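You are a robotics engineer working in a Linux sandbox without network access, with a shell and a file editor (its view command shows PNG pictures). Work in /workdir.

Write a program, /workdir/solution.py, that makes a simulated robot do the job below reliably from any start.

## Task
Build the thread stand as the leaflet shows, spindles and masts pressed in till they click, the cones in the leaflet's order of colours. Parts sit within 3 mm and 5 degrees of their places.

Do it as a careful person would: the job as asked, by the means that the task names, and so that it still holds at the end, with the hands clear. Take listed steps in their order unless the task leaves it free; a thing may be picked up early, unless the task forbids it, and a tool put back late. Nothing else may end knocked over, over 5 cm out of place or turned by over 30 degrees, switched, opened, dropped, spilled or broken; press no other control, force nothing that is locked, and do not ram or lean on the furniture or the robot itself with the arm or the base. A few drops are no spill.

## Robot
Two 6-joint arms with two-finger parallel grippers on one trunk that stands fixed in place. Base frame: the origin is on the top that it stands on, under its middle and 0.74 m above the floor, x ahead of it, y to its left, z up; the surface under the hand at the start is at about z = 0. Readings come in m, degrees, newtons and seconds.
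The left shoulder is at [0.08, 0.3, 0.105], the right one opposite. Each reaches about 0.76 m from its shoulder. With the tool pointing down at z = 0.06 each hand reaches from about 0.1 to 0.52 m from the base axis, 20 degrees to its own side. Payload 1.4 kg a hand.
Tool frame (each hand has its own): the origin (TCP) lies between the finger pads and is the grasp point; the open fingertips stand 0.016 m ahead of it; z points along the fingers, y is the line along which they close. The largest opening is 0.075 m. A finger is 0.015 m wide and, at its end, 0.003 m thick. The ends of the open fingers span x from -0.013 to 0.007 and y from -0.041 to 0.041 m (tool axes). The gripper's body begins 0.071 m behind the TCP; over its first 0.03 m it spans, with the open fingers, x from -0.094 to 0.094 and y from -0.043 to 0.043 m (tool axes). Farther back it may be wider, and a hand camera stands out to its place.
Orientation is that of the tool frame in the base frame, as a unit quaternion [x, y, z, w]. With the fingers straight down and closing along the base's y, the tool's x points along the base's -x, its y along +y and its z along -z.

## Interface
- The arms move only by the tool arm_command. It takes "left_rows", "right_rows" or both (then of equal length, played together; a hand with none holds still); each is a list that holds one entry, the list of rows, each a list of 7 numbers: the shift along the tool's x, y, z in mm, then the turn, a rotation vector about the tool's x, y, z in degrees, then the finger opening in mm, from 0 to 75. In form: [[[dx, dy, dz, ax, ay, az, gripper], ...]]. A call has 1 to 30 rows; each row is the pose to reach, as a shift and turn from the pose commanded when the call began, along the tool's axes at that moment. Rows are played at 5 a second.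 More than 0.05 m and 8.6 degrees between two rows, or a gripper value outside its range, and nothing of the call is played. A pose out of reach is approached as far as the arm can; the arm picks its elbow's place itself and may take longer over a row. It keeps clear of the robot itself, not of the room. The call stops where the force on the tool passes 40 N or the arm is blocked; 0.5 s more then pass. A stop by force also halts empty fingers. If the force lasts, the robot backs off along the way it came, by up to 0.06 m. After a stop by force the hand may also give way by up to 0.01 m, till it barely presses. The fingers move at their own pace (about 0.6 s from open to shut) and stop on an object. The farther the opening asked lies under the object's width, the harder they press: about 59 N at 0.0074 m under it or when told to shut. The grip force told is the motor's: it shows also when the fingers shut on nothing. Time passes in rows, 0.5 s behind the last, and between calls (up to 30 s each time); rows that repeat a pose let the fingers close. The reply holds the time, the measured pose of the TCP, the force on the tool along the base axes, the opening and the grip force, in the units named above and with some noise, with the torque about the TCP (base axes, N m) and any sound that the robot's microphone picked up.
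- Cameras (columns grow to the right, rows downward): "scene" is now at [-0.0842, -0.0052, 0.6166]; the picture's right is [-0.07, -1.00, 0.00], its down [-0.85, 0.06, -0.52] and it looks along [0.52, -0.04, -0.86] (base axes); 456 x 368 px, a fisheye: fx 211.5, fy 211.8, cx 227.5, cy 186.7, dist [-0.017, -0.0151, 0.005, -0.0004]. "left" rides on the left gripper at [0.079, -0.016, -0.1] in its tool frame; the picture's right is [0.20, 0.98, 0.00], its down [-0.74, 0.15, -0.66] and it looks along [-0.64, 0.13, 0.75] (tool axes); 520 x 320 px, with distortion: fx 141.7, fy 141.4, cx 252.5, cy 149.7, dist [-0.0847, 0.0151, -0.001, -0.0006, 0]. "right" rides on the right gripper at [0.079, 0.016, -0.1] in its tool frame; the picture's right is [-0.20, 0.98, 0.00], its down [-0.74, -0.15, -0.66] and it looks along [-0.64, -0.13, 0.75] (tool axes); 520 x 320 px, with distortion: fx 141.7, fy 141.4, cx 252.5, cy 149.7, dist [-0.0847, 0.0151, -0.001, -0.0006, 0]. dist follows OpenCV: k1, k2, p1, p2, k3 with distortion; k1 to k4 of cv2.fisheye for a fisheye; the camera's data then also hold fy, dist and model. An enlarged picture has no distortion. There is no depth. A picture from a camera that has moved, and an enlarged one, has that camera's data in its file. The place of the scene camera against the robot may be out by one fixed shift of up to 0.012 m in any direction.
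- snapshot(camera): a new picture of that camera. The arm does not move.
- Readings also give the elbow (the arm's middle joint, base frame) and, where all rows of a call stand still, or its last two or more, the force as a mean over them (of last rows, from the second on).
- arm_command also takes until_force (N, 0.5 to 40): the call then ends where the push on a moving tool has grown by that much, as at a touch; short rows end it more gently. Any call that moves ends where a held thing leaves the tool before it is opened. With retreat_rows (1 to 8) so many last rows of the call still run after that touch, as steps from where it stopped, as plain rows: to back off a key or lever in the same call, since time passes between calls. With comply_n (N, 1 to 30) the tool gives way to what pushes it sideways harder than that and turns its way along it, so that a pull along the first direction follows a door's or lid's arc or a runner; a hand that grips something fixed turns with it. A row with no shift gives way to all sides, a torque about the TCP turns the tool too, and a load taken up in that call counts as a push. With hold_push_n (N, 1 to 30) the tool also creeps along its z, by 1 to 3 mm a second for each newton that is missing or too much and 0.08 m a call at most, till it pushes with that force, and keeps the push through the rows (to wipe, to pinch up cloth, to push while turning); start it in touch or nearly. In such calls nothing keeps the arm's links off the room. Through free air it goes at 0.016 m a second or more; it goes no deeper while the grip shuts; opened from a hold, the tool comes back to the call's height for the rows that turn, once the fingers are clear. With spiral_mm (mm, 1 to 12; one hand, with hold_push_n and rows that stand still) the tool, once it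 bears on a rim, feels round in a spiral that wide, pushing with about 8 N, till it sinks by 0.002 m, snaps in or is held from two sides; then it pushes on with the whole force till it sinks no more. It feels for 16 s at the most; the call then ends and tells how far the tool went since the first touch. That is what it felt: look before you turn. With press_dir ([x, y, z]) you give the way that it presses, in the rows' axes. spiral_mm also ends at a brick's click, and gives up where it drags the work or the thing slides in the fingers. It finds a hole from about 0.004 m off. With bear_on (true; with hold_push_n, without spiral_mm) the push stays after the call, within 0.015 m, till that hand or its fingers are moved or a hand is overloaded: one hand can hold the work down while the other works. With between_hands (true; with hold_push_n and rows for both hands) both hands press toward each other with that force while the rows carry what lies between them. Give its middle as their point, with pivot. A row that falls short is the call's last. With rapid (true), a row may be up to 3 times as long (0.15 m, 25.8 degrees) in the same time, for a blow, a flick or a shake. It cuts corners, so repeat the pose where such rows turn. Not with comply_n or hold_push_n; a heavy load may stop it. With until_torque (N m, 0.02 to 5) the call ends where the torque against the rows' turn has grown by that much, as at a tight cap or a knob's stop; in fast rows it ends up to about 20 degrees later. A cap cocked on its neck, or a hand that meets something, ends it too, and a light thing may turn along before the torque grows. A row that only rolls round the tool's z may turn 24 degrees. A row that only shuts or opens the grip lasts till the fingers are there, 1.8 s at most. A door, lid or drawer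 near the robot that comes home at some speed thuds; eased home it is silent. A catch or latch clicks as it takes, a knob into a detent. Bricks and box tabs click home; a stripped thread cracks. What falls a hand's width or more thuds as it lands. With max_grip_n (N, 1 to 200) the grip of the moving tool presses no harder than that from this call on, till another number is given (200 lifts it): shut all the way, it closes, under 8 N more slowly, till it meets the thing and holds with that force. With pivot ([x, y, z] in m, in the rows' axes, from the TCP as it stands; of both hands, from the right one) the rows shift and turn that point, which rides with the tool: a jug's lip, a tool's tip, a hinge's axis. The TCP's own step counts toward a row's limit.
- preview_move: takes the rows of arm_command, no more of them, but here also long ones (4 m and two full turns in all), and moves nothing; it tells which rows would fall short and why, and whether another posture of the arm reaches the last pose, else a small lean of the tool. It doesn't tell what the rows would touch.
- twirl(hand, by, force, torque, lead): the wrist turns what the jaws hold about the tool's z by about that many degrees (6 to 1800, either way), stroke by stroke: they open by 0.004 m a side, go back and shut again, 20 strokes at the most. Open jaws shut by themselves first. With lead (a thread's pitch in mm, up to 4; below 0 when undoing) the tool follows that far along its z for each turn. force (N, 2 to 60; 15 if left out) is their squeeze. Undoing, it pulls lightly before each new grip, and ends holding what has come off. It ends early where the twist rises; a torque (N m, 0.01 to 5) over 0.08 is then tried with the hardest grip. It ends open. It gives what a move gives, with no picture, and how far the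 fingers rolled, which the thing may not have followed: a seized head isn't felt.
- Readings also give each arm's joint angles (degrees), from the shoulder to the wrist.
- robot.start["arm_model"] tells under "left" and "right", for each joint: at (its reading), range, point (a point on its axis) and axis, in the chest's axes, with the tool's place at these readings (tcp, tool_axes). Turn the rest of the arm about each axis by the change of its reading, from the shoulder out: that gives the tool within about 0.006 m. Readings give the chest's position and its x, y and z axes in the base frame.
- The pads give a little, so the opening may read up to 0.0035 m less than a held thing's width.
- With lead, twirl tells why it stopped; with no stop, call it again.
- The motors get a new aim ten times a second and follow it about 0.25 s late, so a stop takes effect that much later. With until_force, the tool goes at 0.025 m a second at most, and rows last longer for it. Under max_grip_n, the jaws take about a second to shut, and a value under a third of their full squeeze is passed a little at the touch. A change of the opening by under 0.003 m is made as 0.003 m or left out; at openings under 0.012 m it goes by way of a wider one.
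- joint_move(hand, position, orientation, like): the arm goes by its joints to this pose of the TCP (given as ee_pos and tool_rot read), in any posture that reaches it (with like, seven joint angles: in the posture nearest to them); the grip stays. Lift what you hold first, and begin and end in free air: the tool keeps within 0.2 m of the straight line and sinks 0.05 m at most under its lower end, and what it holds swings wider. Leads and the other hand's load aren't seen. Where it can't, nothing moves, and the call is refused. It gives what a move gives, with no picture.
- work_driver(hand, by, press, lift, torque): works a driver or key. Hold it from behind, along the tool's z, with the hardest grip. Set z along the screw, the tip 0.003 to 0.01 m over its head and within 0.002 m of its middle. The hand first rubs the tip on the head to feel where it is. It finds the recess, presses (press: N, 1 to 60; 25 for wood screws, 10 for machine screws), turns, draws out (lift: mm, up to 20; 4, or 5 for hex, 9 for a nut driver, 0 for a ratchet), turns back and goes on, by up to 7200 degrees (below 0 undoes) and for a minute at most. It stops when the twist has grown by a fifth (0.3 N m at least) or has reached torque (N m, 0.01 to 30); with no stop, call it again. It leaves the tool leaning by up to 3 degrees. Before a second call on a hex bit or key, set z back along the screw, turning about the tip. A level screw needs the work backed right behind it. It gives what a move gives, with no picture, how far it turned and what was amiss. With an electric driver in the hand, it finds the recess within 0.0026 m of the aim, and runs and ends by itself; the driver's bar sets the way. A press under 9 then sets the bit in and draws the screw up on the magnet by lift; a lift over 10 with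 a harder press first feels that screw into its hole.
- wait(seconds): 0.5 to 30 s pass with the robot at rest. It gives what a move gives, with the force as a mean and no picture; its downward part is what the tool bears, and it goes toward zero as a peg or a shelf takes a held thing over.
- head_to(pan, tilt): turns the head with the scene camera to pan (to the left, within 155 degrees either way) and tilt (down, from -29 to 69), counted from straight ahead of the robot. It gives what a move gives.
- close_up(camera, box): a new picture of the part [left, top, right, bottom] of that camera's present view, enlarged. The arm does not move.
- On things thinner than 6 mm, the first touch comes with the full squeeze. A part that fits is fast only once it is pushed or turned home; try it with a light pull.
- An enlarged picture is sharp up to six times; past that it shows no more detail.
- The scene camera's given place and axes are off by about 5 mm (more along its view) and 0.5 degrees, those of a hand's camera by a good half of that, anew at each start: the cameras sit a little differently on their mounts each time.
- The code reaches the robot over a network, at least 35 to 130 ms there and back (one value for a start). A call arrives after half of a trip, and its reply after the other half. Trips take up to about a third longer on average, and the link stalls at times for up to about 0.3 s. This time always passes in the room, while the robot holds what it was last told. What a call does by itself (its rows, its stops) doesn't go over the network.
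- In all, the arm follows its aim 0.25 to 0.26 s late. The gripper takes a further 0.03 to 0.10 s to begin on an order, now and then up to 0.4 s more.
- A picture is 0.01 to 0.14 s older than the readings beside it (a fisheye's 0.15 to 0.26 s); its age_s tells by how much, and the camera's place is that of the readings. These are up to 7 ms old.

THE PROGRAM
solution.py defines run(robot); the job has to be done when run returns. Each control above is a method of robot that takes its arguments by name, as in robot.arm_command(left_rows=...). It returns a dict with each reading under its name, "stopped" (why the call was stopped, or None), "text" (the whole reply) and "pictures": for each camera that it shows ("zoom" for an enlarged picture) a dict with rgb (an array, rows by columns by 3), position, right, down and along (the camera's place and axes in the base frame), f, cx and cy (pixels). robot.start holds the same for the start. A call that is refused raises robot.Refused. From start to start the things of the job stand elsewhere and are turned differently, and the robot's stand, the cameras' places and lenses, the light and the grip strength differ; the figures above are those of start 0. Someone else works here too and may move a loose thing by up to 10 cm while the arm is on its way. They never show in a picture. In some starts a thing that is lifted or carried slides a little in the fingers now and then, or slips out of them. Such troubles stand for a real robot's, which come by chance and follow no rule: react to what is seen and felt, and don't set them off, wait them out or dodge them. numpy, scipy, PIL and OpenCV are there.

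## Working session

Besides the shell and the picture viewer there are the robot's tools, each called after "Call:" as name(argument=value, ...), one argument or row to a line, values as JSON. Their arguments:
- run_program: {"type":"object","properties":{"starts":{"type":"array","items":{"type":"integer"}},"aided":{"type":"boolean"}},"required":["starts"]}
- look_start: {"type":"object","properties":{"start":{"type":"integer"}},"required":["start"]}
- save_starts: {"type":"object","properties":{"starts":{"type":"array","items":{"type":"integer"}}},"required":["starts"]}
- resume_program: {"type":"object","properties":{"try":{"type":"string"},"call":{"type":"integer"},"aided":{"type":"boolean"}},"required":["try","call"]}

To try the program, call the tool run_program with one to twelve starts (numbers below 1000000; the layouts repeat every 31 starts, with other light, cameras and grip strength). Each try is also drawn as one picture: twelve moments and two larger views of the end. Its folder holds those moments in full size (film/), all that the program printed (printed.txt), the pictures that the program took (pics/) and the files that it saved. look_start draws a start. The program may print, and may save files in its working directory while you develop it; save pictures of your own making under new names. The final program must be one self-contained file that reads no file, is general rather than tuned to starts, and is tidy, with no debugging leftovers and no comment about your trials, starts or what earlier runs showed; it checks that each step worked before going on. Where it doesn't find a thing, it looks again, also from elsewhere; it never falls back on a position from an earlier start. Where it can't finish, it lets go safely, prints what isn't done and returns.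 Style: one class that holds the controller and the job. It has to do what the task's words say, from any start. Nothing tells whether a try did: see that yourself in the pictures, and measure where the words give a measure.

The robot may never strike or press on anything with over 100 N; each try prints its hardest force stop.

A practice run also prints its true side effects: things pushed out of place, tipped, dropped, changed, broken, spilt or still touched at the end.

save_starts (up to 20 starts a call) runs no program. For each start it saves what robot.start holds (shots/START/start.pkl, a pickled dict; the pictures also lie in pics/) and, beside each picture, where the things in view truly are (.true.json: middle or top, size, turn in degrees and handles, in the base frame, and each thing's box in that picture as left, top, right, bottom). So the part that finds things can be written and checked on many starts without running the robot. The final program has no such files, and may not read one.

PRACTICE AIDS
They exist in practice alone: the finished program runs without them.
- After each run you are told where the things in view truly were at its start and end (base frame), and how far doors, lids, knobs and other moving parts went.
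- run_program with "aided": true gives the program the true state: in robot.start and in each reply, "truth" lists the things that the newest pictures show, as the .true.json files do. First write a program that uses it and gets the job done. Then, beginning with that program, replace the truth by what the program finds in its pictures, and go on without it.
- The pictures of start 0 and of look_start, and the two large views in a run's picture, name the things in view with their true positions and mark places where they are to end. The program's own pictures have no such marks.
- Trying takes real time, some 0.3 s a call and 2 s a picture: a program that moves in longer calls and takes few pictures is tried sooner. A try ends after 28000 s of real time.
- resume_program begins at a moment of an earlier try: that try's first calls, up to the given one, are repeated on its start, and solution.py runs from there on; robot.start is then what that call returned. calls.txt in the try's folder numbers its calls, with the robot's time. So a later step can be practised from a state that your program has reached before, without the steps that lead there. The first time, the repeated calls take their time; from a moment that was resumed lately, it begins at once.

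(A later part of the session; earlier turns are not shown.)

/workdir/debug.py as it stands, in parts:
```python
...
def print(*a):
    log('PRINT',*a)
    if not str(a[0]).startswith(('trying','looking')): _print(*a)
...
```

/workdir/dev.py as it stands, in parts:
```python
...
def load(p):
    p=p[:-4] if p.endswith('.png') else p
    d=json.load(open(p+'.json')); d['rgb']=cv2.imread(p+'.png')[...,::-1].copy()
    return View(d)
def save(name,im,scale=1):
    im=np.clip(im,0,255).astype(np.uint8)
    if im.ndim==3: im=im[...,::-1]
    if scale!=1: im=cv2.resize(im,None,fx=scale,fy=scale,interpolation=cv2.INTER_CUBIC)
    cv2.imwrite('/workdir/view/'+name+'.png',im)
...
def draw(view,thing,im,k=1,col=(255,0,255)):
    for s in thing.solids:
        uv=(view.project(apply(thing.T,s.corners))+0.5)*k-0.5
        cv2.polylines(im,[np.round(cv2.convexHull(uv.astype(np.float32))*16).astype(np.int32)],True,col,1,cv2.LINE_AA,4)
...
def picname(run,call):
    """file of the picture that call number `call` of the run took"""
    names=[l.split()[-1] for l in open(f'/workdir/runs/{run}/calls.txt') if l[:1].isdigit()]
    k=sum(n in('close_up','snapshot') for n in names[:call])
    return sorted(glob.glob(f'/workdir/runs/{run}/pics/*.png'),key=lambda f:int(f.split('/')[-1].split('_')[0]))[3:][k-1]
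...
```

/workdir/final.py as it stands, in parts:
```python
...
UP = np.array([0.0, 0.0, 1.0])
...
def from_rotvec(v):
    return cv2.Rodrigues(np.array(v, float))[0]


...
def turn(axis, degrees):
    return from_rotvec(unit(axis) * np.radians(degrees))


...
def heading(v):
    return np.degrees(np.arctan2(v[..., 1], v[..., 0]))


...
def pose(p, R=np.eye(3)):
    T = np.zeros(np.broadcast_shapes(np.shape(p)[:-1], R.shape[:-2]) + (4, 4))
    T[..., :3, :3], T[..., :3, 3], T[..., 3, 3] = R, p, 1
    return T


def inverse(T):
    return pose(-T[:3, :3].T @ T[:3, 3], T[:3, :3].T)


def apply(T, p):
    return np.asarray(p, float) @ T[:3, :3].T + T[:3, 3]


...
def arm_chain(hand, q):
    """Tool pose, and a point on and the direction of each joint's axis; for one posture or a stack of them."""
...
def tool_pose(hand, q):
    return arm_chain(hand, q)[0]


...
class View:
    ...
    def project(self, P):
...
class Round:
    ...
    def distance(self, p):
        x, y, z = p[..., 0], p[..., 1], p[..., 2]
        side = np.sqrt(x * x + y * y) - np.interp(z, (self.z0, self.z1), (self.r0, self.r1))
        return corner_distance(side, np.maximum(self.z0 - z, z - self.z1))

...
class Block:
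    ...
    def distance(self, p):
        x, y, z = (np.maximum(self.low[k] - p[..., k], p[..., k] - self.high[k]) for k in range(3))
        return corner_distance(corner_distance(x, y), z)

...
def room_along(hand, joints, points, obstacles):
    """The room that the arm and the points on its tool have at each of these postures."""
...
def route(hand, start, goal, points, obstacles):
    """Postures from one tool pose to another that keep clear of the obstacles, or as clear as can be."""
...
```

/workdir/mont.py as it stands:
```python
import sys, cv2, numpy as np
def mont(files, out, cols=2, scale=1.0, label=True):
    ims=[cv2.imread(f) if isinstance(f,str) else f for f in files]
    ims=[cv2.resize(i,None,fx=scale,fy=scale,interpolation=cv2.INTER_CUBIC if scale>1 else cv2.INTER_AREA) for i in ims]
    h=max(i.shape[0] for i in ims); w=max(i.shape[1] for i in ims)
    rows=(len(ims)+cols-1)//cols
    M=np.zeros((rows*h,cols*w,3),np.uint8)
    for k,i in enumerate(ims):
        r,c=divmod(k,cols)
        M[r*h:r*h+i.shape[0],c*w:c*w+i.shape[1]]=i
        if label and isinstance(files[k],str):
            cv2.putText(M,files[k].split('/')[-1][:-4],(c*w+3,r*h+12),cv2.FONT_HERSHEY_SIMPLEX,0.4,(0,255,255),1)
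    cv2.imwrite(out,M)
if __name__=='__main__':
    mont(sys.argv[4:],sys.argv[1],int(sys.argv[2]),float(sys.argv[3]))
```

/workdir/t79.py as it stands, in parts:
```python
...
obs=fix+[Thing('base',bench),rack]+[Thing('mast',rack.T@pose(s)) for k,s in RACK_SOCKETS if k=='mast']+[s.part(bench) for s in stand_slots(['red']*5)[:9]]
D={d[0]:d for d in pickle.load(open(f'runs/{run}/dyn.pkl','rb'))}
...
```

View /workdir/view/m.png

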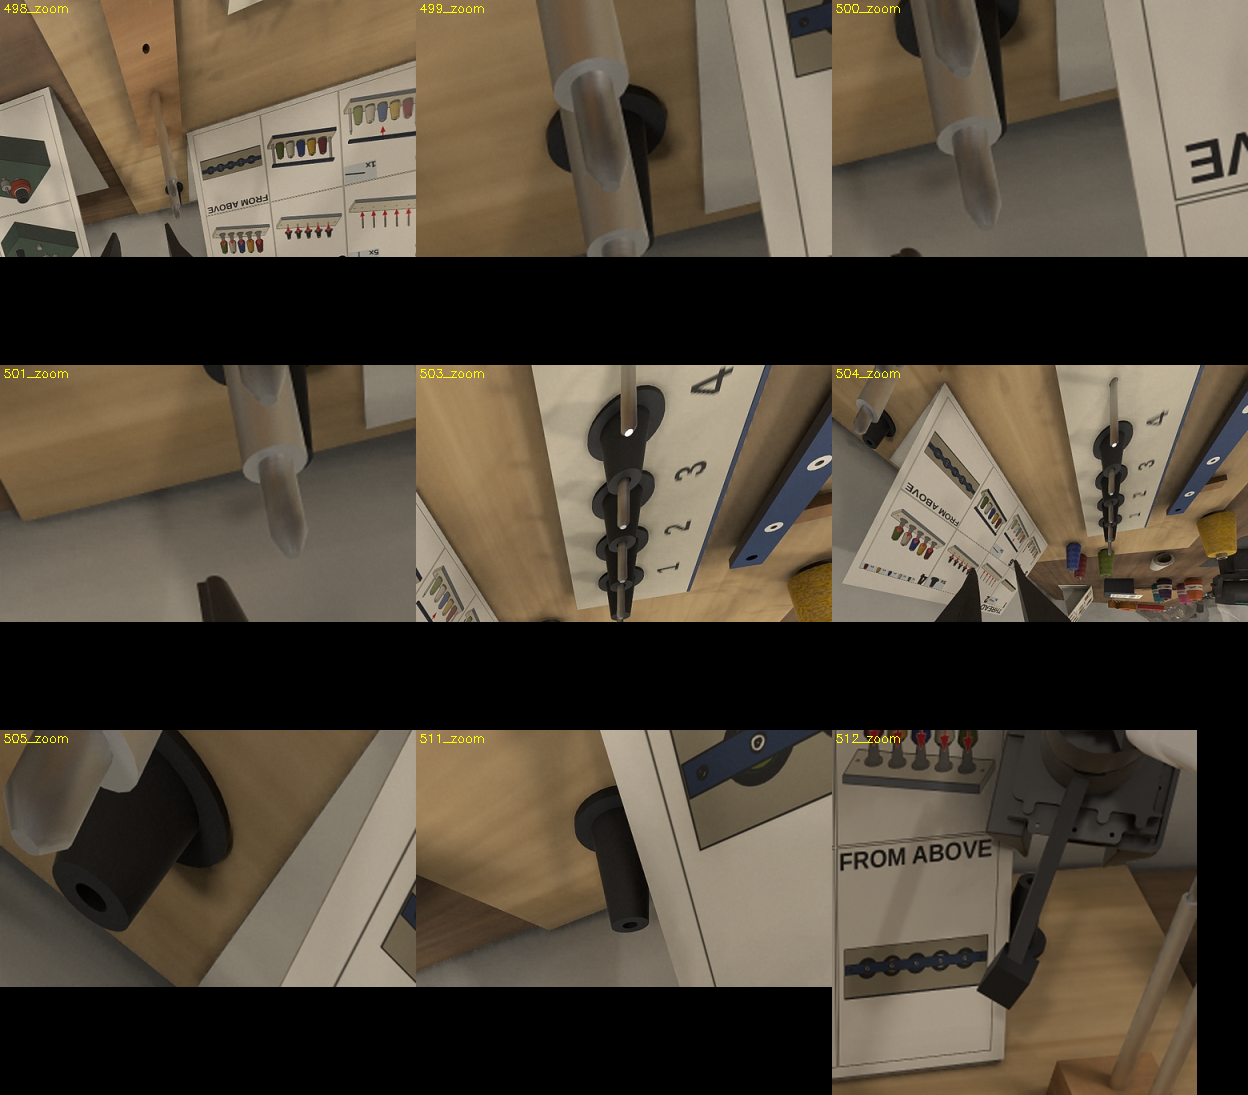

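```bash
cd /workdir && cat > solution.py <<'E'
def run(robot):
    s = robot.start
    print(s.get('right_ee_pos'), s.get('right_joint angles'))
    robot.snapshot(camera='scene')
E
awk '$1+0>=463 && $1+0<=471' runs/030_start288/calls.txt
```

```text
463 558.8 s arm_command
464 560.0 s arm_command
465 583.8 s arm_command
466 586.8 s arm_command
467 586.8 s close_up
468 586.9 s close_up
469 594.4 s arm_command
470 596.8 s arm_command
471 596.9 s close_up
```

Call:
resume_program(
  try="030_start288",
  call=466,
)

```text
start 288: the program ran to its end; ended at 587 s after 1 calls; force stops 0; side effects: stand leaflet is still touched; picture: runs/031_start288/film.png
truly, at the start (base frame, m): stand base middle [0.351, -0.117, 0.018], turned -88.0 degrees; cone holder middle [0.447, 0.029, 0.031], turned 148.0 degrees; machine cone middle [0.432, 0.215, 0.054], turned 32.0 degrees; cone holder middle [0.47, -0.04, 0.031], turned 2.0 degrees; machine cone middle [0.181, 0.083, 0.054], turned 135.0 degrees; cone holder middle [0.473, -0.113, 0.031], turned 2.0 degrees; machine cone middle [0.445, 0.127, 0.054], turned -82.0 degrees; cone holder middle [0.476, -0.186, 0.031], turned 2.0 degrees; machine cone middle [0.21, 0.299, 0.019], turned -179.0 degrees; cone holder middle [0.587, -0.407, 0.031], turned -110.0 degrees; machine cone middle [0.356, 0.195, 0.054], turned -158.0 degrees; guide bar middle [0.248, -0.148, 0.024], turned -92.0 degrees; spindle middle [0.246, -0.372, 0.071], turned 2.0 degrees; spindle middle [0.288, -0.37, 0.071], turned 2.0 degrees; spindle middle [0.33, -0.368, 0.071], turned 2.0 degrees; spindle middle [0.372, -0.367, 0.071], turned 2.0 degrees
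truly, at the end (base frame, m): stand base middle [0.351, -0.117, 0.018], turned -88.0 degrees; cone holder middle [0.356, -0.001, 0.055], turned 100.0 degrees; machine cone middle [0.432, 0.215, 0.054], turned 32.0 degrees; cone holder middle [0.359, -0.059, 0.055], turned -24.0 degrees; machine cone middle [0.181, 0.083, 0.054], turned 135.0 degrees; cone holder middle [0.361, -0.117, 0.055], turned 14.0 degrees; machine cone middle [0.445, 0.127, 0.054], turned -82.0 degrees; cone holder middle [0.363, -0.175, 0.055], turned 24.0 degrees; machine cone middle [0.21, 0.299, 0.019], turned -179.0 degrees; cone holder middle [0.668, -0.349, 0.031], turned -108.0 degrees; machine cone middle [0.356, 0.195, 0.054], turned -158.0 degrees; guide bar middle [0.248, -0.148, 0.024], turned -92.0 degrees; mast middle [0.456, -0.363, 0.104], turned 2.0 degrees; mast middle [0.498, -0.362, 0.104], turned 2.0 degrees; leaflet middle [0.633, -0.095, 0.139], turned -86.0 degrees; pink banded cone middle [0.065, 0.605, 0.048], turned 0.0 degrees
[0.62, -0.3413, 0.1068] [0.4, 39.6, 0.0, 63.1, 36.9, 108.8, 11.1]
```

```bash
cd /workdir && cat solution.py && ls runs | tail -3 && cat src/10_kin.py | sed -n 60,174p && grep -n "def hand_solids" -A32 src/*.py | cut -d- -f3- && grep -n "def arm_links" -A16 src/*.py | cut -d- -f3-
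```

```text
def run(robot):
    s = robot.start
    print(s.get('right_ee_pos'), s.get('right_joint angles'))
    robot.snapshot(camera='scene')
030_start289
030_start290
031_start288
    """The smallest rotation that takes direction a to direction b."""
    return turn(cross(a, b), angle_between(a, b))


def heading(v):
    return np.degrees(np.arctan2(v[..., 1], v[..., 0]))


def wrap(degrees, period=360.0):
    return (degrees + period / 2) % period - period / 2


def pose(p, R=np.eye(3)):
    T = np.zeros(np.broadcast_shapes(np.shape(p)[:-1], R.shape[:-2]) + (4, 4))
    T[..., :3, :3], T[..., :3, 3], T[..., 3, 3] = R, p, 1
    return T


def inverse(T):
    return pose(-T[:3, :3].T @ T[:3, 3], T[:3, :3].T)


def apply(T, p):
    return np.asarray(p, float) @ T[:3, :3].T + T[:3, 3]


def shifted(T, d):
    return pose(T[..., :3, 3] + d, T[..., :3, :3])


def nudged(T, x):
    """The pose shifted by x[:3] and turned about its own origin by the rotation vector x[3:]."""
    return pose(T[:3, 3] + x[:3], from_rotvec(x[3:]) @ T[:3, :3])


def difference(A, B):
    """What `nudged` needs to take pose B to pose A."""
    return np.r_[A[:3, 3] - B[:3, 3], rotvec(A[:3, :3] @ B[:3, :3].T)]


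def blend(A, B, t):
    R = A[:3, :3] @ from_rotvec(t * rotvec(A[:3, :3].T @ B[:3, :3]))
    return pose((1 - t) * A[:3, 3] + t * B[:3, 3], R)


def gap(A, B):
    """Distance (m) and angle (degrees) between two poses."""
    return (np.linalg.norm(A[:3, 3] - B[:3, 3]),
            np.degrees(np.linalg.norm(rotvec(A[:3, :3].T @ B[:3, :3]))))


def level_gap(A, B):
    return np.linalg.norm((A - B)[:2, 3])


def tool_axes(yaw, tilt):
    """Fingers lean `tilt` degrees from straight down toward the heading `yaw`; they close level."""
    return turn(UP, yaw) @ turn([0, 1, 0], -tilt) @ np.diag([-1.0, 1.0, -1.0])


# ---------------------------------------------------------------- arm geometry

UPPER_ARM, FOREARM, FOREARM_BEND = 0.264, float(np.hypot(0.245, 0.06)), float(np.arctan2(0.06, 0.245))
WRIST_LINK, WRIST_TO_TCP = 0.074, np.array([0.044, 0.0, 0.1663])
JOINT_LOW = np.array([-148.0, -88.0, 2.0, -88.0, -88.0, -118.0])
JOINT_HIGH = np.array([148.0, 118.0, 175.0, 88.0, 88.0, 118.0])


def arm_foot(hand):
    return np.array([0.06, 0.3 * SIDE[hand], 0.105])


def joints_for(hand, T):
    """Joint angles (degrees: base, shoulder, elbow, pitch, yaw, roll) for a tool pose, or for a stack of them.
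    The elbow is stretched out where the pose is too far."""
    R = T[..., :3, :3]
    x, y, z = np.moveaxis(T[..., :3, 3] - R @ WRIST_TO_TCP - arm_foot(hand), -1, 0)
    base = np.arctan2(y, x)
    L = about(2, -base) @ R
    yaw = np.arcsin(np.clip(L[..., 1, 2], -1, 1))
    pitch = np.arctan2(L[..., 0, 2], L[..., 2, 2]) % (2 * np.pi)
    c, s = np.cos(pitch), np.sin(pitch)
    roll = np.arctan2(s * L[..., 2, 1] - c * L[..., 0, 1], c * L[..., 0, 0] - s * L[..., 2, 0])
    r, z = np.hypot(x, y) - 0.02 - WRIST_LINK * s, z - WRIST_LINK * c
    bend = np.arccos(np.clip((r * r + z * z - UPPER_ARM ** 2 - FOREARM ** 2) / (2 * UPPER_ARM * FOREARM), -1, 1))
    shoulder = np.arctan2(r, z) - np.arctan2(FOREARM * np.sin(bend), UPPER_ARM + FOREARM * np.cos(bend))
    elbow = bend + FOREARM_BEND
    return np.degrees(np.stack([base, shoulder, elbow, pitch - shoulder - elbow, yaw, roll], -1))


def arm_chain(hand, q):
    """Tool pose, and a point on and the direction of each joint's axis; for one posture or a stack of them."""
    q = np.radians(np.moveaxis(q, -1, 0))
    R = about(2, q[0])
    p = arm_foot(hand) + R @ [0.02, 0, 0]
    points, axes = [arm_foot(hand) + 0 * p], [R[..., 2]]
    for angle, link in ((q[1], [0, 0, UPPER_ARM]), (q[2], [-0.06, 0, 0.245]), (q[3], [0, 0, WRIST_LINK])):
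        points.append(p)
        axes.append(R[..., 1])
        R = R @ about(1, angle)
        p = p + R @ link
    axes.append(-R[..., 0])
    R = R @ about(0, -q[4])
    axes.append(R[..., 2])
    R = R @ about(2, q[5])
    return pose(p + R @ WRIST_TO_TCP, R), np.stack(points + [p, p], -2), np.stack(axes, -2)


def tool_pose(hand, q):
    return arm_chain(hand, q)[0]


def joint_margin(q):
    """Degrees that the nearest joint has left; below 0 when out of reach."""
    return np.minimum(np.minimum(q - JOINT_LOW, JOINT_HIGH - q).min(-1), (q[..., 2] - 35) / 2)
src/40_shapes.py:119:def hand_solids(hand, width):
    """The gripper in its tool frame: two fingers of three pieces each, then the body and the camera."""
    solids = []
    for s in (1, -1):
        def section(back, thickness):
            return (-back, 0.005), tuple(sorted([s * width / 2, s * (width / 2 + thickness)]))
        solids += [Block(*section(0.049, 0.010), (-0.02, 0.016), section(0.010, 0.003)),
                   Block(*section(0.090, 0.028), (-0.05, -0.02), section(0.049, 0.010)),
                   Block(*section(0.090, 0.028), (-0.071, -0.05))]
    lens = -0.017 * SIDE[hand]
    return solids + [Block((-0.094, 0.008), (-0.048, 0.048), (-0.092, -0.071)),
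                     Block((-0.076, -0.012), (-0.032, 0.032), (-0.19, -0.092)),
                     Block((-0.015, 0.075), (-0.007 + min(lens, 0), 0.007 + max(lens, 0)), (-0.125, -0.102)),
                     Block((0.069, 0.103), (lens - 0.015, lens + 0.015), (-0.122, -0.088))]


def link(a, b, radius):
    """A rod from point a to point b."""
    length = np.linalg.norm(b - a)
    return Thing('robot', pose(a, swing(UP, b - a)), [Round(-radius / 2, radius, length + radius / 2, radius)])


def arm_links(hand, q):
    points = arm_chain(hand, q)[1]
    foot = Thing('robot', pose(points[0] * [1, 1, 0]), [Block((-0.045, 0.045), (-0.11, 0.11), (0, 0.018)),
                                                        Round(0, 0.065, 0.13, 0.065)])
    elbow = points[2] + 0.03 * unit(points[2] - points[1])
    return [foot, link(points[1], elbow, 0.068), link(points[2], points[3], 0.06), link(points[3], points[4], 0.045)]


HEAD_POST = [Thing('robot', np.eye(4), [Round(0, 0.058, 0.05, 0.05)]),
             link(np.zeros(3), np.array([-0.09, 0, 0.4]), 0.028)]
src/40_shapes.py:141:def arm_links(hand, q):
    points = arm_chain(hand, q)[1]
    foot = Thing('robot', pose(points[0] * [1, 1, 0]), [Block((-0.045, 0.045), (-0.11, 0.11), (0, 0.018)),
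                                                        Round(0, 0.065, 0.13, 0.065)])
    elbow = points[2] + 0.03 * unit(points[2] - points[1])
    return [foot, link(points[1], elbow, 0.068), link(points[2], points[3], 0.06), link(points[3], points[4], 0.045)]


HEAD_POST = [Thing('robot', np.eye(4), [Round(0, 0.058, 0.05, 0.05)]),
             link(np.zeros(3), np.array([-0.09, 0, 0.4]), 0.028)]
```

Call:
resume_program(
  try="030_start288",
  call=469,
)

```text
start 288: the program ran to its end; ended at 595 s after 1 calls; force stops 0; side effects: winder leaflet was pushed out of place; picture: runs/032_start288/film.png
truly, at the start (base frame, m): stand base middle [0.351, -0.117, 0.018], turned -88.0 degrees; cone holder middle [0.447, 0.029, 0.031], turned 148.0 degrees; machine cone middle [0.432, 0.215, 0.054], turned 32.0 degrees; cone holder middle [0.47, -0.04, 0.031], turned 2.0 degrees; machine cone middle [0.181, 0.083, 0.054], turned 135.0 degrees; cone holder middle [0.473, -0.113, 0.031], turned 2.0 degrees; machine cone middle [0.445, 0.127, 0.054], turned -82.0 degrees; cone holder middle [0.476, -0.186, 0.031], turned 2.0 degrees; machine cone middle [0.21, 0.299, 0.019], turned -179.0 degrees; cone holder middle [0.587, -0.407, 0.031], turned -110.0 degrees; machine cone middle [0.356, 0.195, 0.054], turned -158.0 degrees; guide bar middle [0.248, -0.148, 0.024], turned -92.0 degrees; spindle middle [0.246, -0.372, 0.071], turned 2.0 degrees; spindle middle [0.288, -0.37, 0.071], turned 2.0 degrees; spindle middle [0.33, -0.368, 0.071], turned 2.0 degrees; spindle middle [0.372, -0.367, 0.071], turned 2.0 degrees
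truly, at the end (base frame, m): stand base middle [0.351, -0.117, 0.018], turned -88.0 degrees; cone holder middle [0.356, -0.001, 0.055], turned 100.0 degrees; machine cone middle [0.432, 0.215, 0.054], turned 32.0 degrees; cone holder middle [0.359, -0.059, 0.055], turned -24.0 degrees; machine cone middle [0.181, 0.083, 0.054], turned 135.0 degrees; cone holder middle [0.361, -0.117, 0.055], turned 14.0 degrees; machine cone middle [0.445, 0.127, 0.054], turned -82.0 degrees; cone holder middle [0.363, -0.175, 0.055], turned 24.0 degrees; machine cone middle [0.21, 0.299, 0.019], turned -179.0 degrees; cone holder middle [0.668, -0.349, 0.031], turned -108.0 degrees; machine cone middle [0.356, 0.195, 0.054], turned -158.0 degrees; guide bar middle [0.248, -0.148, 0.024], turned -92.0 degrees; mast middle [0.456, -0.363, 0.104], turned 2.0 degrees; mast middle [0.498, -0.362, 0.104], turned 2.0 degrees; knurled nut middle [0.255, -0.65, 0.085], turned -90.0 degrees; pink banded cone middle [0.065, 0.605, 0.048], turned 0.0 degrees
[0.1124, -0.6825, 0.2678] [-80.2, 15.1, 0.0, 56.0, 78.1, 95.2, 2.2]
```

```bash
cd /workdir && sh mk.sh >/dev/null && sed -n 1,75p src/35_arm.py && cat > t81.py <<'E'
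from t79 import *
rng=np.random.default_rng(1)
print(D[466][1:4])
R=tool_pose('right',D[466][2]); print(R[:3,3]*1000, heading(R[:3,2]))
for k in range(12):
    G=pose(np.array([614.5,-335.4,119.1])/1000,from_rotvec(rng.normal(size=3)*np.radians(2))@R[:3,:3])
    path=route('right',G,P,pts,obs); r=room_along('right',path,pts,obs)
    per=[room_along('right',path,pts,[o]).min() for o in obs]
    print(len(path),'r0 %.0f min room %.0f at %d'%(r[0]*1000,r.min()*1000,r.argmin()),[(i,obs[i].kind,round(p*1000)) for i,p in enumerate(per) if p<0.026])
E
python3 t81.py
```

```text
# ---------------------------------------------------------------- what is known of an arm

def joint_twists(points, axes, at):
    """Columns: motion of the point `at` and turn of the tool for one radian of each joint."""
    return np.vstack([np.cross(axes, at - points).T, axes.T])


def posture(hand, T, angles):
    """The six joint angles that agree best with the rounded readings of the tool's pose and of the joints."""
    q = (np.delete(angles, 2) - [0, 0, 0, 0, 90, 0]) * [-SIDE[hand], 1, 1, 1, SIDE[hand], -SIDE[hand]]
    tool, points, axes = arm_chain(hand, q)
    weights = np.repeat([700.0, 50.0], 3)
    J = np.radians(joint_twists(points, axes, tool[:3, 3])) * weights[:, None]
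    return q + np.linalg.solve(J.T @ J + np.eye(6), J.T @ (difference(T, tool) * weights))


class ArmState:
    """Command, reading and calibration of one arm.

    The readings come from the motors. A Kalman filter learns from sightings of the base how the hand
    truly lies: joint offsets, sag under gravity, play, and a local rest that fades as the arm moves on.
    """
    DEGREE = np.pi / 180
    SPREAD = np.r_[np.array([0.7, 0.7, 1.2, 2.5, 1.5, 1.5]) * DEGREE,
                   np.array([0.05, 0.3, 0.2, 0.5, 0.8, 0.1]) * DEGREE,
                   np.full(6, 0.04 * DEGREE), np.full(6, 0.012),
                   np.full(3, 0.003), np.full(3, 0.4 * DEGREE), np.full(3, 0.008), np.full(3, 0.6 * DEGREE),
                   np.full(3, 0.002), np.full(3, 0.25 * DEGREE),
                   np.full(3, 0.0007), np.full(3, 0.15 * DEGREE)]
    LOCAL = np.s_[-6:]
    PLAY = np.array([0.12, 0.05, 0.02, 0.02, 0.07, 0.05]) * DEGREE
    MIDDLE = np.array([0.0, 20.0, 80.0, 45.0, 0.0, 0.0])

    def __init__(self, hand, start):
        self.hand = hand
        self.sense = np.zeros(6)
        self.q = None
        self.x = np.zeros(len(self.SPREAD))
        self.x[12:18] = -self.PLAY
        self.P = np.diag(self.SPREAD ** 2)
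        self.update(start)
        self.command = self.read.copy()
        self.lens = start['pictures'][hand]
        self.given_mount = inverse(self.read) @ camera_pose(self.lens)
        self.mount = self.given_mount.copy()
        self.opening = self.loose_opening = 0.075
        self.held, self.white, self.shunned = None, None, []
        self.failures = self.presses = 0
        self.in_step, self.halted = True, False

    def update(self, reply):
        hand = self.hand
        read = pose(reply[hand + '_ee_pos'], Rot.from_quat(reply[hand + '_tool_rot']).as_matrix())
        q = posture(hand, read, reply[hand + '_joint angles'])
        self.read, self.width = tool_pose(hand, q), reply[hand + '_gripper_width']
        if self.q is not None:
            step = q - self.q
            self.sense = np.clip(self.sense + np.sign(step) * np.maximum(abs(step) - 0.06, 0) / 0.15, -1, 1)
            keep = np.exp(-np.linalg.norm(step) / 25.0)
            self.x[self.LOCAL] *= keep
            self.P[self.LOCAL] *= keep
            self.P[:, self.LOCAL] *= keep
            self.P[self.LOCAL, self.LOCAL] += np.diag(self.SPREAD[self.LOCAL] ** 2 * (1 - keep ** 2))
        self.q = q

    def camera_at(self, q):
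        """True pose of the hand's camera at these joint readings, and its change with each state."""
        T, points, axes = arm_chain(self.hand, q)
        masses = np.array([[0, 0, 0], (points[1] + points[2]) / 2, (points[2] + points[3]) / 2,
                           (points[3] + points[4]) / 2, points[4], apply(T, [-0.04, 0, -0.09])])
        weights = np.array([0, 13.7, 9.8, 4.4, 3.9, 5.9])
        load = np.array([-cross(weights[j:] @ (masses[j:] - points[j]), UP) @ axes[j] for j in range(6)])
        causes = np.hstack([np.diag(v) for v in (np.ones(6), load - [0, 6, 5, 0.5, 0, 0], self.sense,
('right', array([  1.4,  41. ,  64.3,  36.6, -17.3,  11.8]), array([  0.4,  39.6,  63. ,  36.9, -18.8,  11.1]))
[ 617.6 -327.6   85.7] -25.394879668985652
37 r0 -1 min room -1 at 0 [(7, 'leaflet', -1)]
38 r0 -1 min room -1 at 1 [(7, 'leaflet', -1), (14, 'mast', 20)]
38 r0 -1 min room -1 at 0 [(7, 'leaflet', -1), (14, 'mast', 20)]
34 r0 -1 min room -1 at 0 [(7, 'leaflet', -1), (8, 'leaflet', 20)]
37 r0 -1 min room -1 at 0 [(7, 'leaflet', -1)]
34 r0 -1 min room -1 at 1 [(7, 'leaflet', -1), (8, 'leaflet', 21)]
34 r0 -1 min room -1 at 0 [(7, 'leaflet', -1), (14, 'mast', 19)]
34 r0 -1 min room -1 at 0 [(7, 'leaflet', -1), (8, 'leaflet', 21)]
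38 r0 -1 min room -1 at 1 [(7, 'leaflet', -1), (14, 'mast', 19), (15, 'mast', 26)]
34 r0 -1 min room -1 at 0 [(7, 'leaflet', -1), (8, 'leaflet', 21)]
37 r0 -1 min room -1 at 0 [(7, 'leaflet', -1)]
37 r0 -1 min room -1 at 1 [(7, 'leaflet', -1)]
```

```bash
cd /workdir && cat > t82.py <<'E'
from t79 import *
rng=np.random.default_rng(1)
R=tool_pose('right',D[466][2])
for k in range(12):
    G=pose(np.array([614.5,-335.4,119.1])/1000,from_rotvec(rng.normal(size=3)*np.radians(2))@R[:3,:3])
    path=route('right',G,P,pts,obs)
    if len(path)==34: break
W=obs[8]
for q in path:
    T,b,ax=arm_chain('right',q); X=apply(T,pts); d=W.distance(X); i=d.argmin()
    bones=np.vstack([np.linspace(b[2],b[3],6),b[4]+ax[4]*[[0],[0.065]]]); db=W.distance(bones)-0.045
    print(q.round(),'tcp',(T[:3,3]*1000).round(),'hand %.0f'%(d[i]*1000),(pts[i]*1000).round(),'in leaflet',(apply(inverse(W.T),X[i])*1000).round(),'bone %.0f #%d'%(db.min()*1000,db.argmin()))
pickle.dump(path,open('t82.pkl','wb'))
v=load(picname(run,446)); k=2
v0=load(sorted(glob.glob(f'runs/{run}/pics/0[01]*_scene.png'))[-1]); k=4
im=cv2.resize(v0.rgb,None,fx=k,fy=k,interpolation=cv2.INTER_CUBIC)
draw(v0,W,im,k); draw(v0,obs[7],im,k)
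save('m',im[100:900,600:1800])
E
python3 t82.py
```

```text
[  0.  40.  58.  43. -15.  10.] tcp [ 614. -335.  119.] hand 112 [-90. -50. -50.] in leaflet [ 53. 112. 297.] bone 162 #7
[  0.  38.  58.  43. -16.  10.] tcp [ 617. -335.  143.] hand 113 [-90. -50. -50.] in leaflet [ 37. 112. 316.] bone 167 #6
[  0.  36.  57.  42. -16.  10.] tcp [ 618. -335.  167.] hand 115 [-90. -50. -50.] in leaflet [ 20. 113. 334.] bone 174 #6
[  0.  34.  57.  42. -16.  10.] tcp [ 618. -335.  191.] hand 120 [-76. -50. -50.] in leaflet [  0. 116. 339.] bone 182 #6
[  0.  32.  56.  42. -16.  10.] tcp [ 617. -335.  215.] hand 125 [-49. -50. -50.] in leaflet [-19. 122. 329.] bone 192 #6
[  0.  30.  56.  41. -16.  10.] tcp [ 614. -335.  239.] hand 131 [-31. -46. -42.] in leaflet [-28. 127. 328.] bone 203 #6
[ -3.  29.  56.  42. -16.   9.] tcp [ 606. -368.  241.] hand 99 [-25. -28.   3.] in leaflet [ 10.  99. 317.] bone 185 #6
[ -7.  28.  56.  44. -15.   9.] tcp [ 595. -399.  243.] hand 68 [-25. -28.   3.] in leaflet [ -2.  68. 311.] bone 171 #6
[-10.  28.  56.  45. -15.   9.] tcp [ 583. -429.  245.] hand 39 [-10. -26.  16.] in leaflet [ -3.  39. 289.] bone 160 #6
[-14.  27.  56.  47. -14.   8.] tcp [ 569. -458.  246.] hand 20 [-10. -26.  16.] in leaflet [-18.  10. 281.] bone 154 #6
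[-17.  27.  55.  48. -13.   8.] tcp [ 553. -486.  248.] hand 24 [-10.  22.  16.] in leaflet [-10.  22. 286.] bone 153 #6
[-21.  26.  55.  49. -13.   8.] tcp [ 536. -513.  250.] hand 25 [-10.  26.  16.] in leaflet [-25.  -3. 278.] bone 156 #6
[-24.  25.  55.  51. -12.   7.] tcp [ 517. -538.  252.] hand 42 [-10.  26.  16.] in leaflet [-42. -28. 269.] bone 165 #6
[-28.  25.  55.  52. -12.   7.] tcp [ 496. -561.  254.] hand 60 [-10.  26.  16.] in leaflet [-60. -52. 259.] bone 177 #6
[-31.  24.  55.  54. -11.   7.] tcp [ 475. -583.  255.] hand 79 [-10.  26.  16.] in leaflet [-79. -75. 248.] bone 192 #6
[-35.  23.  55.  55. -10.   6.] tcp [ 453. -603.  257.] hand 99 [ 5. 26. 16.] in leaflet [-99. -88. 223.] bone 209 #6
[-38.  23.  55.  56. -10.   6.] tcp [ 429. -622.  259.] hand 120 [ 5. 26. 16.] in leaflet [-120. -107.  212.] bone 226 #6
[-42.  22.  55.  58.  -9.   6.] tcp [ 405. -638.  261.] hand 142 [ 5. 26. 16.] in leaflet [-142. -124.  200.] bone 245 #6
[-45.  22.  55.  59.  -9.   5.] tcp [ 380. -653.  263.] hand 164 [ 5. 26. 16.] in leaflet [-164. -139.  188.] bone 264 #6
[-49.  21.  55.  61.  -8.   5.] tcp [ 355. -666.  264.] hand 186 [ 5. 26. 16.] in leaflet [-186. -152.  175.] bone 283 #6
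[-52.  20.  55.  62.  -8.   5.] tcp [ 329. -678.  266.] hand 209 [ 5. 26. 16.] in leaflet [-209. -163.  162.] bone 303 #6
[-56.  20.  55.  63.  -7.   4.] tcp [ 302. -687.  268.] hand 232 [ 5. 26. 16.] in leaflet [-232. -173.  149.] bone 323 #6
[-59.  19.  55.  65.  -6.   4.] tcp [ 276. -695.  270.] hand 256 [ 5. 26. 16.] in leaflet [-256. -180.  136.] bone 344 #6
[-63.  18.  55.  66.  -6.   3.] tcp [ 249. -700.  271.] hand 279 [ 5. 26. 16.] in leaflet [-279. -186.  123.] bone 364 #6
[-66.  18.  55.  67.  -5.   3.] tcp [ 223. -704.  273.] hand 302 [ 5. 26. 16.] in leaflet [-302. -190.  110.] bone 384 #6
[-70.  17.  55.  69.  -5.   3.] tcp [ 197. -707.  275.] hand 325 [ 5. 26. 16.] in leaflet [-325. -192.   97.] bone 405 #6
[-73.  16.  55.  70.  -4.   2.] tcp [ 171. -707.  277.] hand 348 [ 5. 26. 16.] in leaflet [-348. -193.   84.] bone 425 #6
[-77.  16.  55.  72.  -3.   2.] tcp [ 146. -706.  278.] hand 370 [ 5. 26. 16.] in leaflet [-370. -192.   72.] bone 445 #6
[-80.  15.  55.  73.  -3.   2.] tcp [ 121. -703.  280.] hand 392 [ 5. 26. 16.] in leaflet [-392. -189.   60.] bone 465 #6
[-84.  15.  55.  74.  -2.   1.] tcp [  97. -699.  282.] hand 413 [ 5. 26. 16.] in leaflet [-413. -185.   48.] bone 471 #0
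[-87.  14.  55.  76.  -2.   1.] tcp [  73. -693.  284.] hand 434 [ 5. 26. 16.] in leaflet [-434. -179.   37.] bone 477 #0
[-91.  13.  55.  77.  -1.   1.] tcp [  51. -686.  285.] hand 453 [ 5. 26. 16.] in leaflet [-453. -172.   26.] bone 482 #0
[-94.  13.  55.  79.  -1.   0.] tcp [  29. -677.  287.] hand 469 [103.  32. -88.] in leaflet [-469.  -26.   56.] bone 487 #0
[-98.  12.  55.  80.   0.   0.] tcp [   8. -667.  289.] hand 483 [103.  32. -88.] in leaflet [-483.  -18.   52.] bone 491 #0
```

View /workdir/view/m.png

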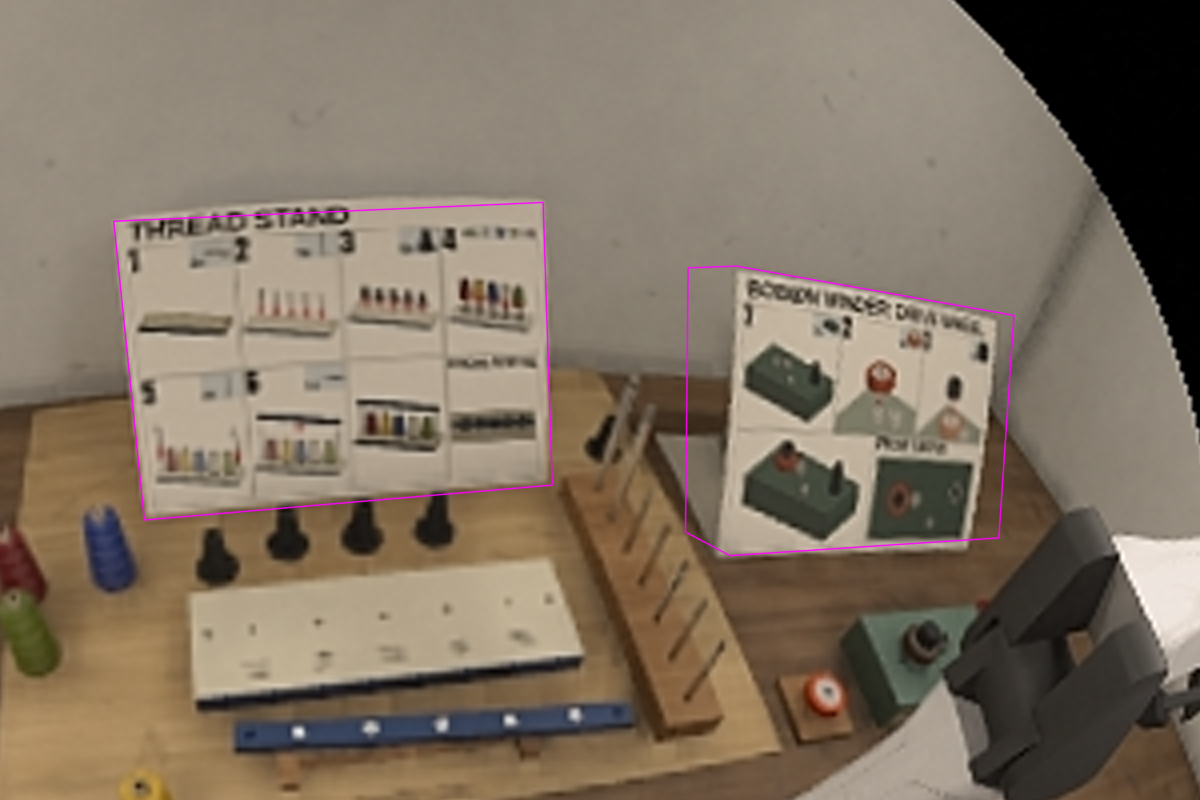

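```bash
cd /workdir && ls shots | wc -l && cat > t83.py <<'E'
from dev import *
np.set_printoptions(precision=1,suppress=True,linewidth=200)
for d in sorted(glob.glob('shots/*'),key=lambda s:int(s.split('/')[-1])):
    T=[]
    for f in glob.glob(d+'/**/*.true.json',recursive=True):
        j=json.load(open(f)); T+= j if isinstance(j,list) else j.get('things',[])
    b=[t for t in T if t['name']=='stand base']
    if not b: continue
    b=b[0]; c=b.get('centre') or b.get('middle'); B=pose([*c[:2],0.03],turn(UP,b['yaw']+90))@pose([0.0095,0,0])
    seen=set(); out=[]
    for t in T:
        if 'leaflet' in t['name']:
            c=tuple(t['centre'])
            if c in seen: continue
            seen.add(c); out.append((t['name'],(apply(inverse(B),c)*1000).round(),t['size'],round(t['yaw']-b['yaw']),t.get('tilt')))
    print(d,[o for o in out if abs(o[1][1])>100] or out[:1])
E
python3 t83.py | cut -c1-220
```

```text
19
shots/0 []
shots/1 []
shots/2 []
shots/3 []
shots/4 []
shots/6 []
shots/7 []
shots/8 []
shots/9 []
shots/10 []
shots/11 []
shots/12 []
shots/13 []
shots/14 []
shots/15 []
shots/16 []
shots/17 []
shots/18 []
shots/19 []
```

```bash
cd /workdir && f=$(find shots/9 -name '*scene*.true.json' | head -1); python3 -c "
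import json,sys
j=json.load(open('$f')); L=j if isinstance(j,list) else j['things']
print(sorted({t['name'] for t in L})); print(L[0])"; python3 - <<'E'
import json,glob
N=set()
for f in glob.glob('/workdir/shots/*/**/*.true.json',recursive=True):
    j=json.load(open(f)); L=j if isinstance(j,list) else j['things']
    N|={t['name'] for t in L}
print(N)
E
```

```text
['cone holder', 'guide bar', 'machine cone', 'spindle', 'stand base']
{'name': 'stand base', 'centre': [0.351, -0.117, 0.018], 'size': [0.34, 0.113, 0.024], 'yaw': -88.0, 'tilt': 0, 'foot_top_z': [0.006, 0.03], 'box': [214, 242, 315, 277]}
{'spindle', 'mast', 'cone holder', 'machine cone', 'stand base', 'guide bar'}
```

```bash
cd /workdir && cat > t84.py <<'E'
from t79 import *
W=obs[8]; L=obs[7]
v=load(picname(run,455)); k=2
im=cv2.resize(v.rgb,None,fx=k,fy=k,interpolation=cv2.INTER_CUBIC)
def line(P,col):
    P=P[(P-v.eye)@v.T[:3,2]>0.02]
    for u in (v.project(P)+0.5)*k-0.5:
        if abs(u).max()<5000: cv2.circle(im,(int(u[0]),int(u[1])),2,col,-1)
t=np.linspace(0,1,60)[:,None]
line(apply(W.T,t*[0,0,0.31]),(255,0,255)); line(apply(W.T,t*[0,-0.4,0]),(255,0,255))
line(apply(L.T,[0,-0.216,0]+t*[0,0,0.305]),(0,255,255)); line(apply(L.T,[0,-0.216,0]+t*[0,0.4,0]),(0,255,255))
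draw(v,rack,im,k)
save('m',im)
print(v.data.keys())
E
python3 t84.py
```

```text
dict_keys(['position', 'right', 'down', 'along', 'f', 'cx', 'cy', 'age_s', 'rgb'])
```

View /workdir/view/m.png

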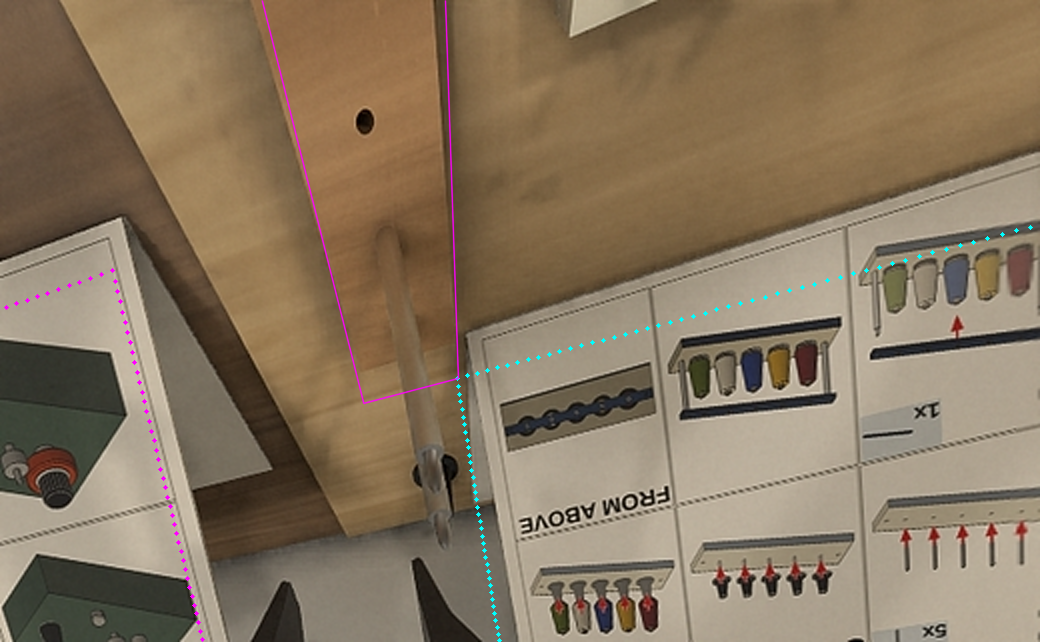

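```bash
cd /workdir && cat src/50_fit.py | sed -n 1,110p; sed -n 60,118p src/40_shapes.py
```

```text
# ---------------------------------------------------------------- fitting solids to pictures

THREADS = ('red', 'yellow', 'blue', 'white', 'green')


def above(x, limit, width):
    return np.clip(0.5 + (x - limit) / (2 * width), 0, 1)


def likeness(view, colour):
    """For each pixel, how well it agrees with a colour (0 to 1)."""
    if colour not in view.maps:
        n = np.log((cv2.GaussianBlur(view.rgb.astype(np.float32), (0, 0), 1.0) + 3) / (np.float32(view.white) + 3))
        a, b, light = n[..., 0] - n[..., 1], n[..., 2] - n[..., 1], n.max(-1)
        tests = {'red': [(a + b, 0.25, 0.1), (a, 0.3, 0.08)],
                 'yellow': [(-a - b, 0.22, 0.08), (a, 0.04, 0.05), (-b, 0.38, 0.08)],
                 'green': [(-a, -0.02, 0.05), (-b, 0.2, 0.08)],
                 'blue': [(a + b, 0.27, 0.06), (b, 0.3, 0.08)],
                 'navy': [(-a - b, -0.33, 0.05), (b - a, 0.22, 0.08)],
                 'white': [(a - b, -0.2, 0.05), (b - a, -0.15, 0.05), (-abs(a + b), -0.15, 0.05), (light, -1.0, 0.1)],
                 'black': [(a - b, -0.22, 0.06), (b - a, -0.17, 0.06), (-abs(a + b), -0.2, 0.06), (-light, 0.85, 0.2)],
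                 'wood': [(a, 0.195, 0.025), (-b, 0.2, 0.04), (b, -0.55, 0.05)]}
        view.maps[colour] = np.min([above(*test) for test in tests[colour]], axis=0).astype(np.float32)
    return view.maps[colour]


def before_lens(corners, near=0.02):
    """Points that span what lies before the camera of a convex solid, given in the camera's frame."""
    ahead, behind = corners[corners[:, 2] > near, None], corners[corners[:, 2] <= near]
    cuts = ahead + (behind - ahead) * (ahead[..., 2:] - near) / (ahead - behind)[..., 2:]
    return np.vstack([ahead[:, 0], cuts.reshape(-1, 3)])


def silhouette(view, things, grow=0.0):
    mask = np.zeros((view.h, view.w), np.uint8)
    for thing in things:
        for solid in thing.solids:
            p = before_lens(apply(inverse(view.T) @ thing.T, solid.corners))
            if len(p):
                uv = p[:, :2] / p[:, 2:] * view.f + view.c
                cv2.fillConvexPoly(mask, cv2.convexHull(np.round(uv * 4).astype(np.int32)), 1, shift=2)
    return cv2.dilate(mask, disc(grow)) if grow else mask


def hidden(view, thing, others):
    """The pixels where the robot or other things may stand before this one."""
    toward = (view.eye - thing.centre) * [1, 1, 0]
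    before = [o for o in others if o.kind in SHAPES and o.kind not in ('base', 'rack')
              and (o.centre - thing.centre) @ toward > 0.005 * np.linalg.norm(toward)]
    return silhouette(view, view.cover + before, 0.0012 / max(view.pixel_size(thing.centre), 1e-4))


def painted(thing):
    """The solids that have the thing's colour: a cone's card tube has not."""
    return thing.solids[1:2] if thing.kind == 'cone' else thing.solids


def contour(view, thing, count):
    """Points on the thing's outline in the picture: places in the room, pixels, outward normals."""
    starts, ends, normals = [], [], []
    for solid in painted(thing):
        corners = apply(inverse(view.T) @ thing.T, solid.corners)
        P = apply(view.T, before_lens(corners) if corners[:, 2].max() > 0.03 else corners)
        uv = view.project(P)
        ring = cv2.convexHull(uv.astype(np.float32), returnPoints=False).ravel()
        side = uv[np.roll(ring, -1)] - uv[ring]
        starts.append(P[ring])
        ends.append(P[np.roll(ring, -1)])
        normals.append(np.c_[side[:, 1], -side[:, 0]])
    starts, ends, normals = np.vstack(starts), np.vstack(ends), np.vstack(normals)
    lengths = np.linalg.norm(normals, axis=1) + 1e-9
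    share = np.r_[0, np.cumsum(lengths)]
    at = np.interp((np.arange(count) + 0.5) / count * share[-1], share, np.arange(len(share)))
    k = np.minimum(at.astype(int), len(lengths) - 1)
    P, normals = starts[k] + (at - k)[:, None] * (ends[k] - starts[k]), normals[k] / lengths[k, None]
    uv = view.project(P)
    outer = sample(silhouette(view, [thing]), (uv + 2.2 * normals)[None])[0] < 0.3
    return P[outer], uv[outer], normals[outer]


def evidence(view, thing, uv, normals, step, half, mask):
    """For each outline point and each step along its normal, how much it looks like the thing's edge."""
    offsets = np.arange(-half - 5, half + 6) * step
    along = np.array([-2, -1, 0, 1, 2])[:, None, None, None] * np.c_[-normals[:, 1], normals[:, 0]][:, None]
    width = max(1.0, 0.0007 / view.pixel_size(thing.centre))
    at = uv[:, None] + offsets[:, None] * normals[:, None] + along * width
    image = cv2.GaussianBlur(view.rgb.astype(np.float32), (0, 0), max(0.6, 0.6 * step))
    rgb = sample(image, at).mean(0)
    change = np.linalg.norm(np.gradient(rgb, axis=1), axis=-1) / min(step, 1.0)
    level = ndimage.uniform_filter1d(rgb.mean(-1), 7, axis=1) + 25
    table = change / (ndimage.maximum_filter1d(change, 7, axis=1) + 0.035 * level)
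    if thing.colour != 'steel':
        own = ndimage.uniform_filter1d(sample(likeness(view, thing.colour), at).mean(0), 5, axis=1)
        inside, outside = np.roll(own, 3, axis=1), np.roll(own, -3, axis=1)
        table = 0.55 * table * inside * (1 - 0.6 * outside) + 0.55 * (inside - outside)
    blind = (sample(mask, at[2]) > 0.2) | (at[2] < 1).any(-1) | (at[2] > [view.w - 2, view.h - 2]).any(-1)
    blind = ndimage.maximum_filter1d(blind, 3, axis=1)
    return table[:, 5:-5], ~blind[:, 5:-5]


def motions(shift, turns, axes=np.eye(3), about=None, centre=None):
    """Rows of small motions: shifts (m) along and turns (degrees) round the axes, for `fit`."""
    rows = np.zeros((6, 6))
    rows[:3, :3], rows[3:, 3:] = (axes * shift).T, (axes * np.radians(turns)).T
    if about is not None:
        rows[3:, :3] = np.cross(rows[3:, 3:], centre - about)
    return rows[abs(rows).sum(1) > 0]

class Thing:
    """Convex solids at a pose. A part's frame has its origin in the middle of its foot, and z up."""

    def __init__(self, kind, T, solids=None, colour=None):
        self.kind, self.T = kind, T
        self.match, self.seen, self.drift = 0.0, 0.0, np.zeros(3)
        self.view, self.votes = None, 0.0      # of a lying rod: where it was found, and how sure its point is
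        self.solids = SHAPES[kind] if solids is None else solids
        self.colour = colour or COLOUR_OF.get(kind)
        self.corners = np.vstack([s.corners for s in self.solids])
        self.middle = (self.corners.min(0) + self.corners.max(0)) / 2
        self.centre = apply(T, self.middle)
        self.radius = np.linalg.norm(self.corners - self.middle, axis=1).max()
        self.half_width, _, self.height = self.corners.max(0)
        self.outline = apply(T, self.corners)
        self.box = np.array([self.outline.min(0), self.outline.max(0)])

    def at(self, T):
        moved = Thing(self.kind, T, self.solids, self.colour)
        moved.view, moved.votes = self.view, self.votes
        return moved

    @property
    def lean(self):
        return angle_between(self.T[:3, 2], UP)

    @property
    def askew(self):
        """Whether it neither stands nor lies, and so may fall."""
        return 12 < self.lean < 45

    def distance(self, P):
        p = (P - self.T[:3, 3]) @ self.T[:3, :3]
        return np.min([s.distance(p) for s in self.solids], axis=0)

    def surface(self, step):
        return np.vstack([s.surface(step) for s in self.solids])

    def points(self, step=0.02):
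        """Points all over it, in the room."""
        return apply(self.T, self.surface(step))

    def turned(self, axis, degrees):
        """The thing turned about its middle, round an axis of its own."""
        return self.at(self.T @ pose(self.middle, turn(axis, degrees)) @ pose(-self.middle))


SHAPES = {
    'spindle': lathe((0, 2.1), (1.5, 3), (96, 3), (101, 1.2)),
    'mast': lathe((0, 2), (3, 4), (16, 4), (16, 5.5), (150, 5.5), (150, 2.7), (164, 2.7), (168, 1)),
    'holder': lathe((0, 20.6), (4, 20.6), (4, 14), (50, 8.3)),
    'cone': lathe((0, 16.5), (8, 16), (8, 22), (86, 15.7), (86, 6.5), (95, 5.7)),
    'bar': [Block((-0.011, 0.011), (-0.168, 0.168), (0, 0.012))],
    'base': [Block((-0.066, BASE_BACK), (-BASE_HALF, BASE_HALF), (MAT_Z - BASE_Z, 0))],
    'rack': [Block((-0.149, 0.149), (-0.03, 0.03), (0, 0.03))],
}
COLOUR_OF = {'spindle': 'steel', 'mast': 'steel', 'holder': 'black', 'bar': 'navy', 'rack': 'wood'}
```

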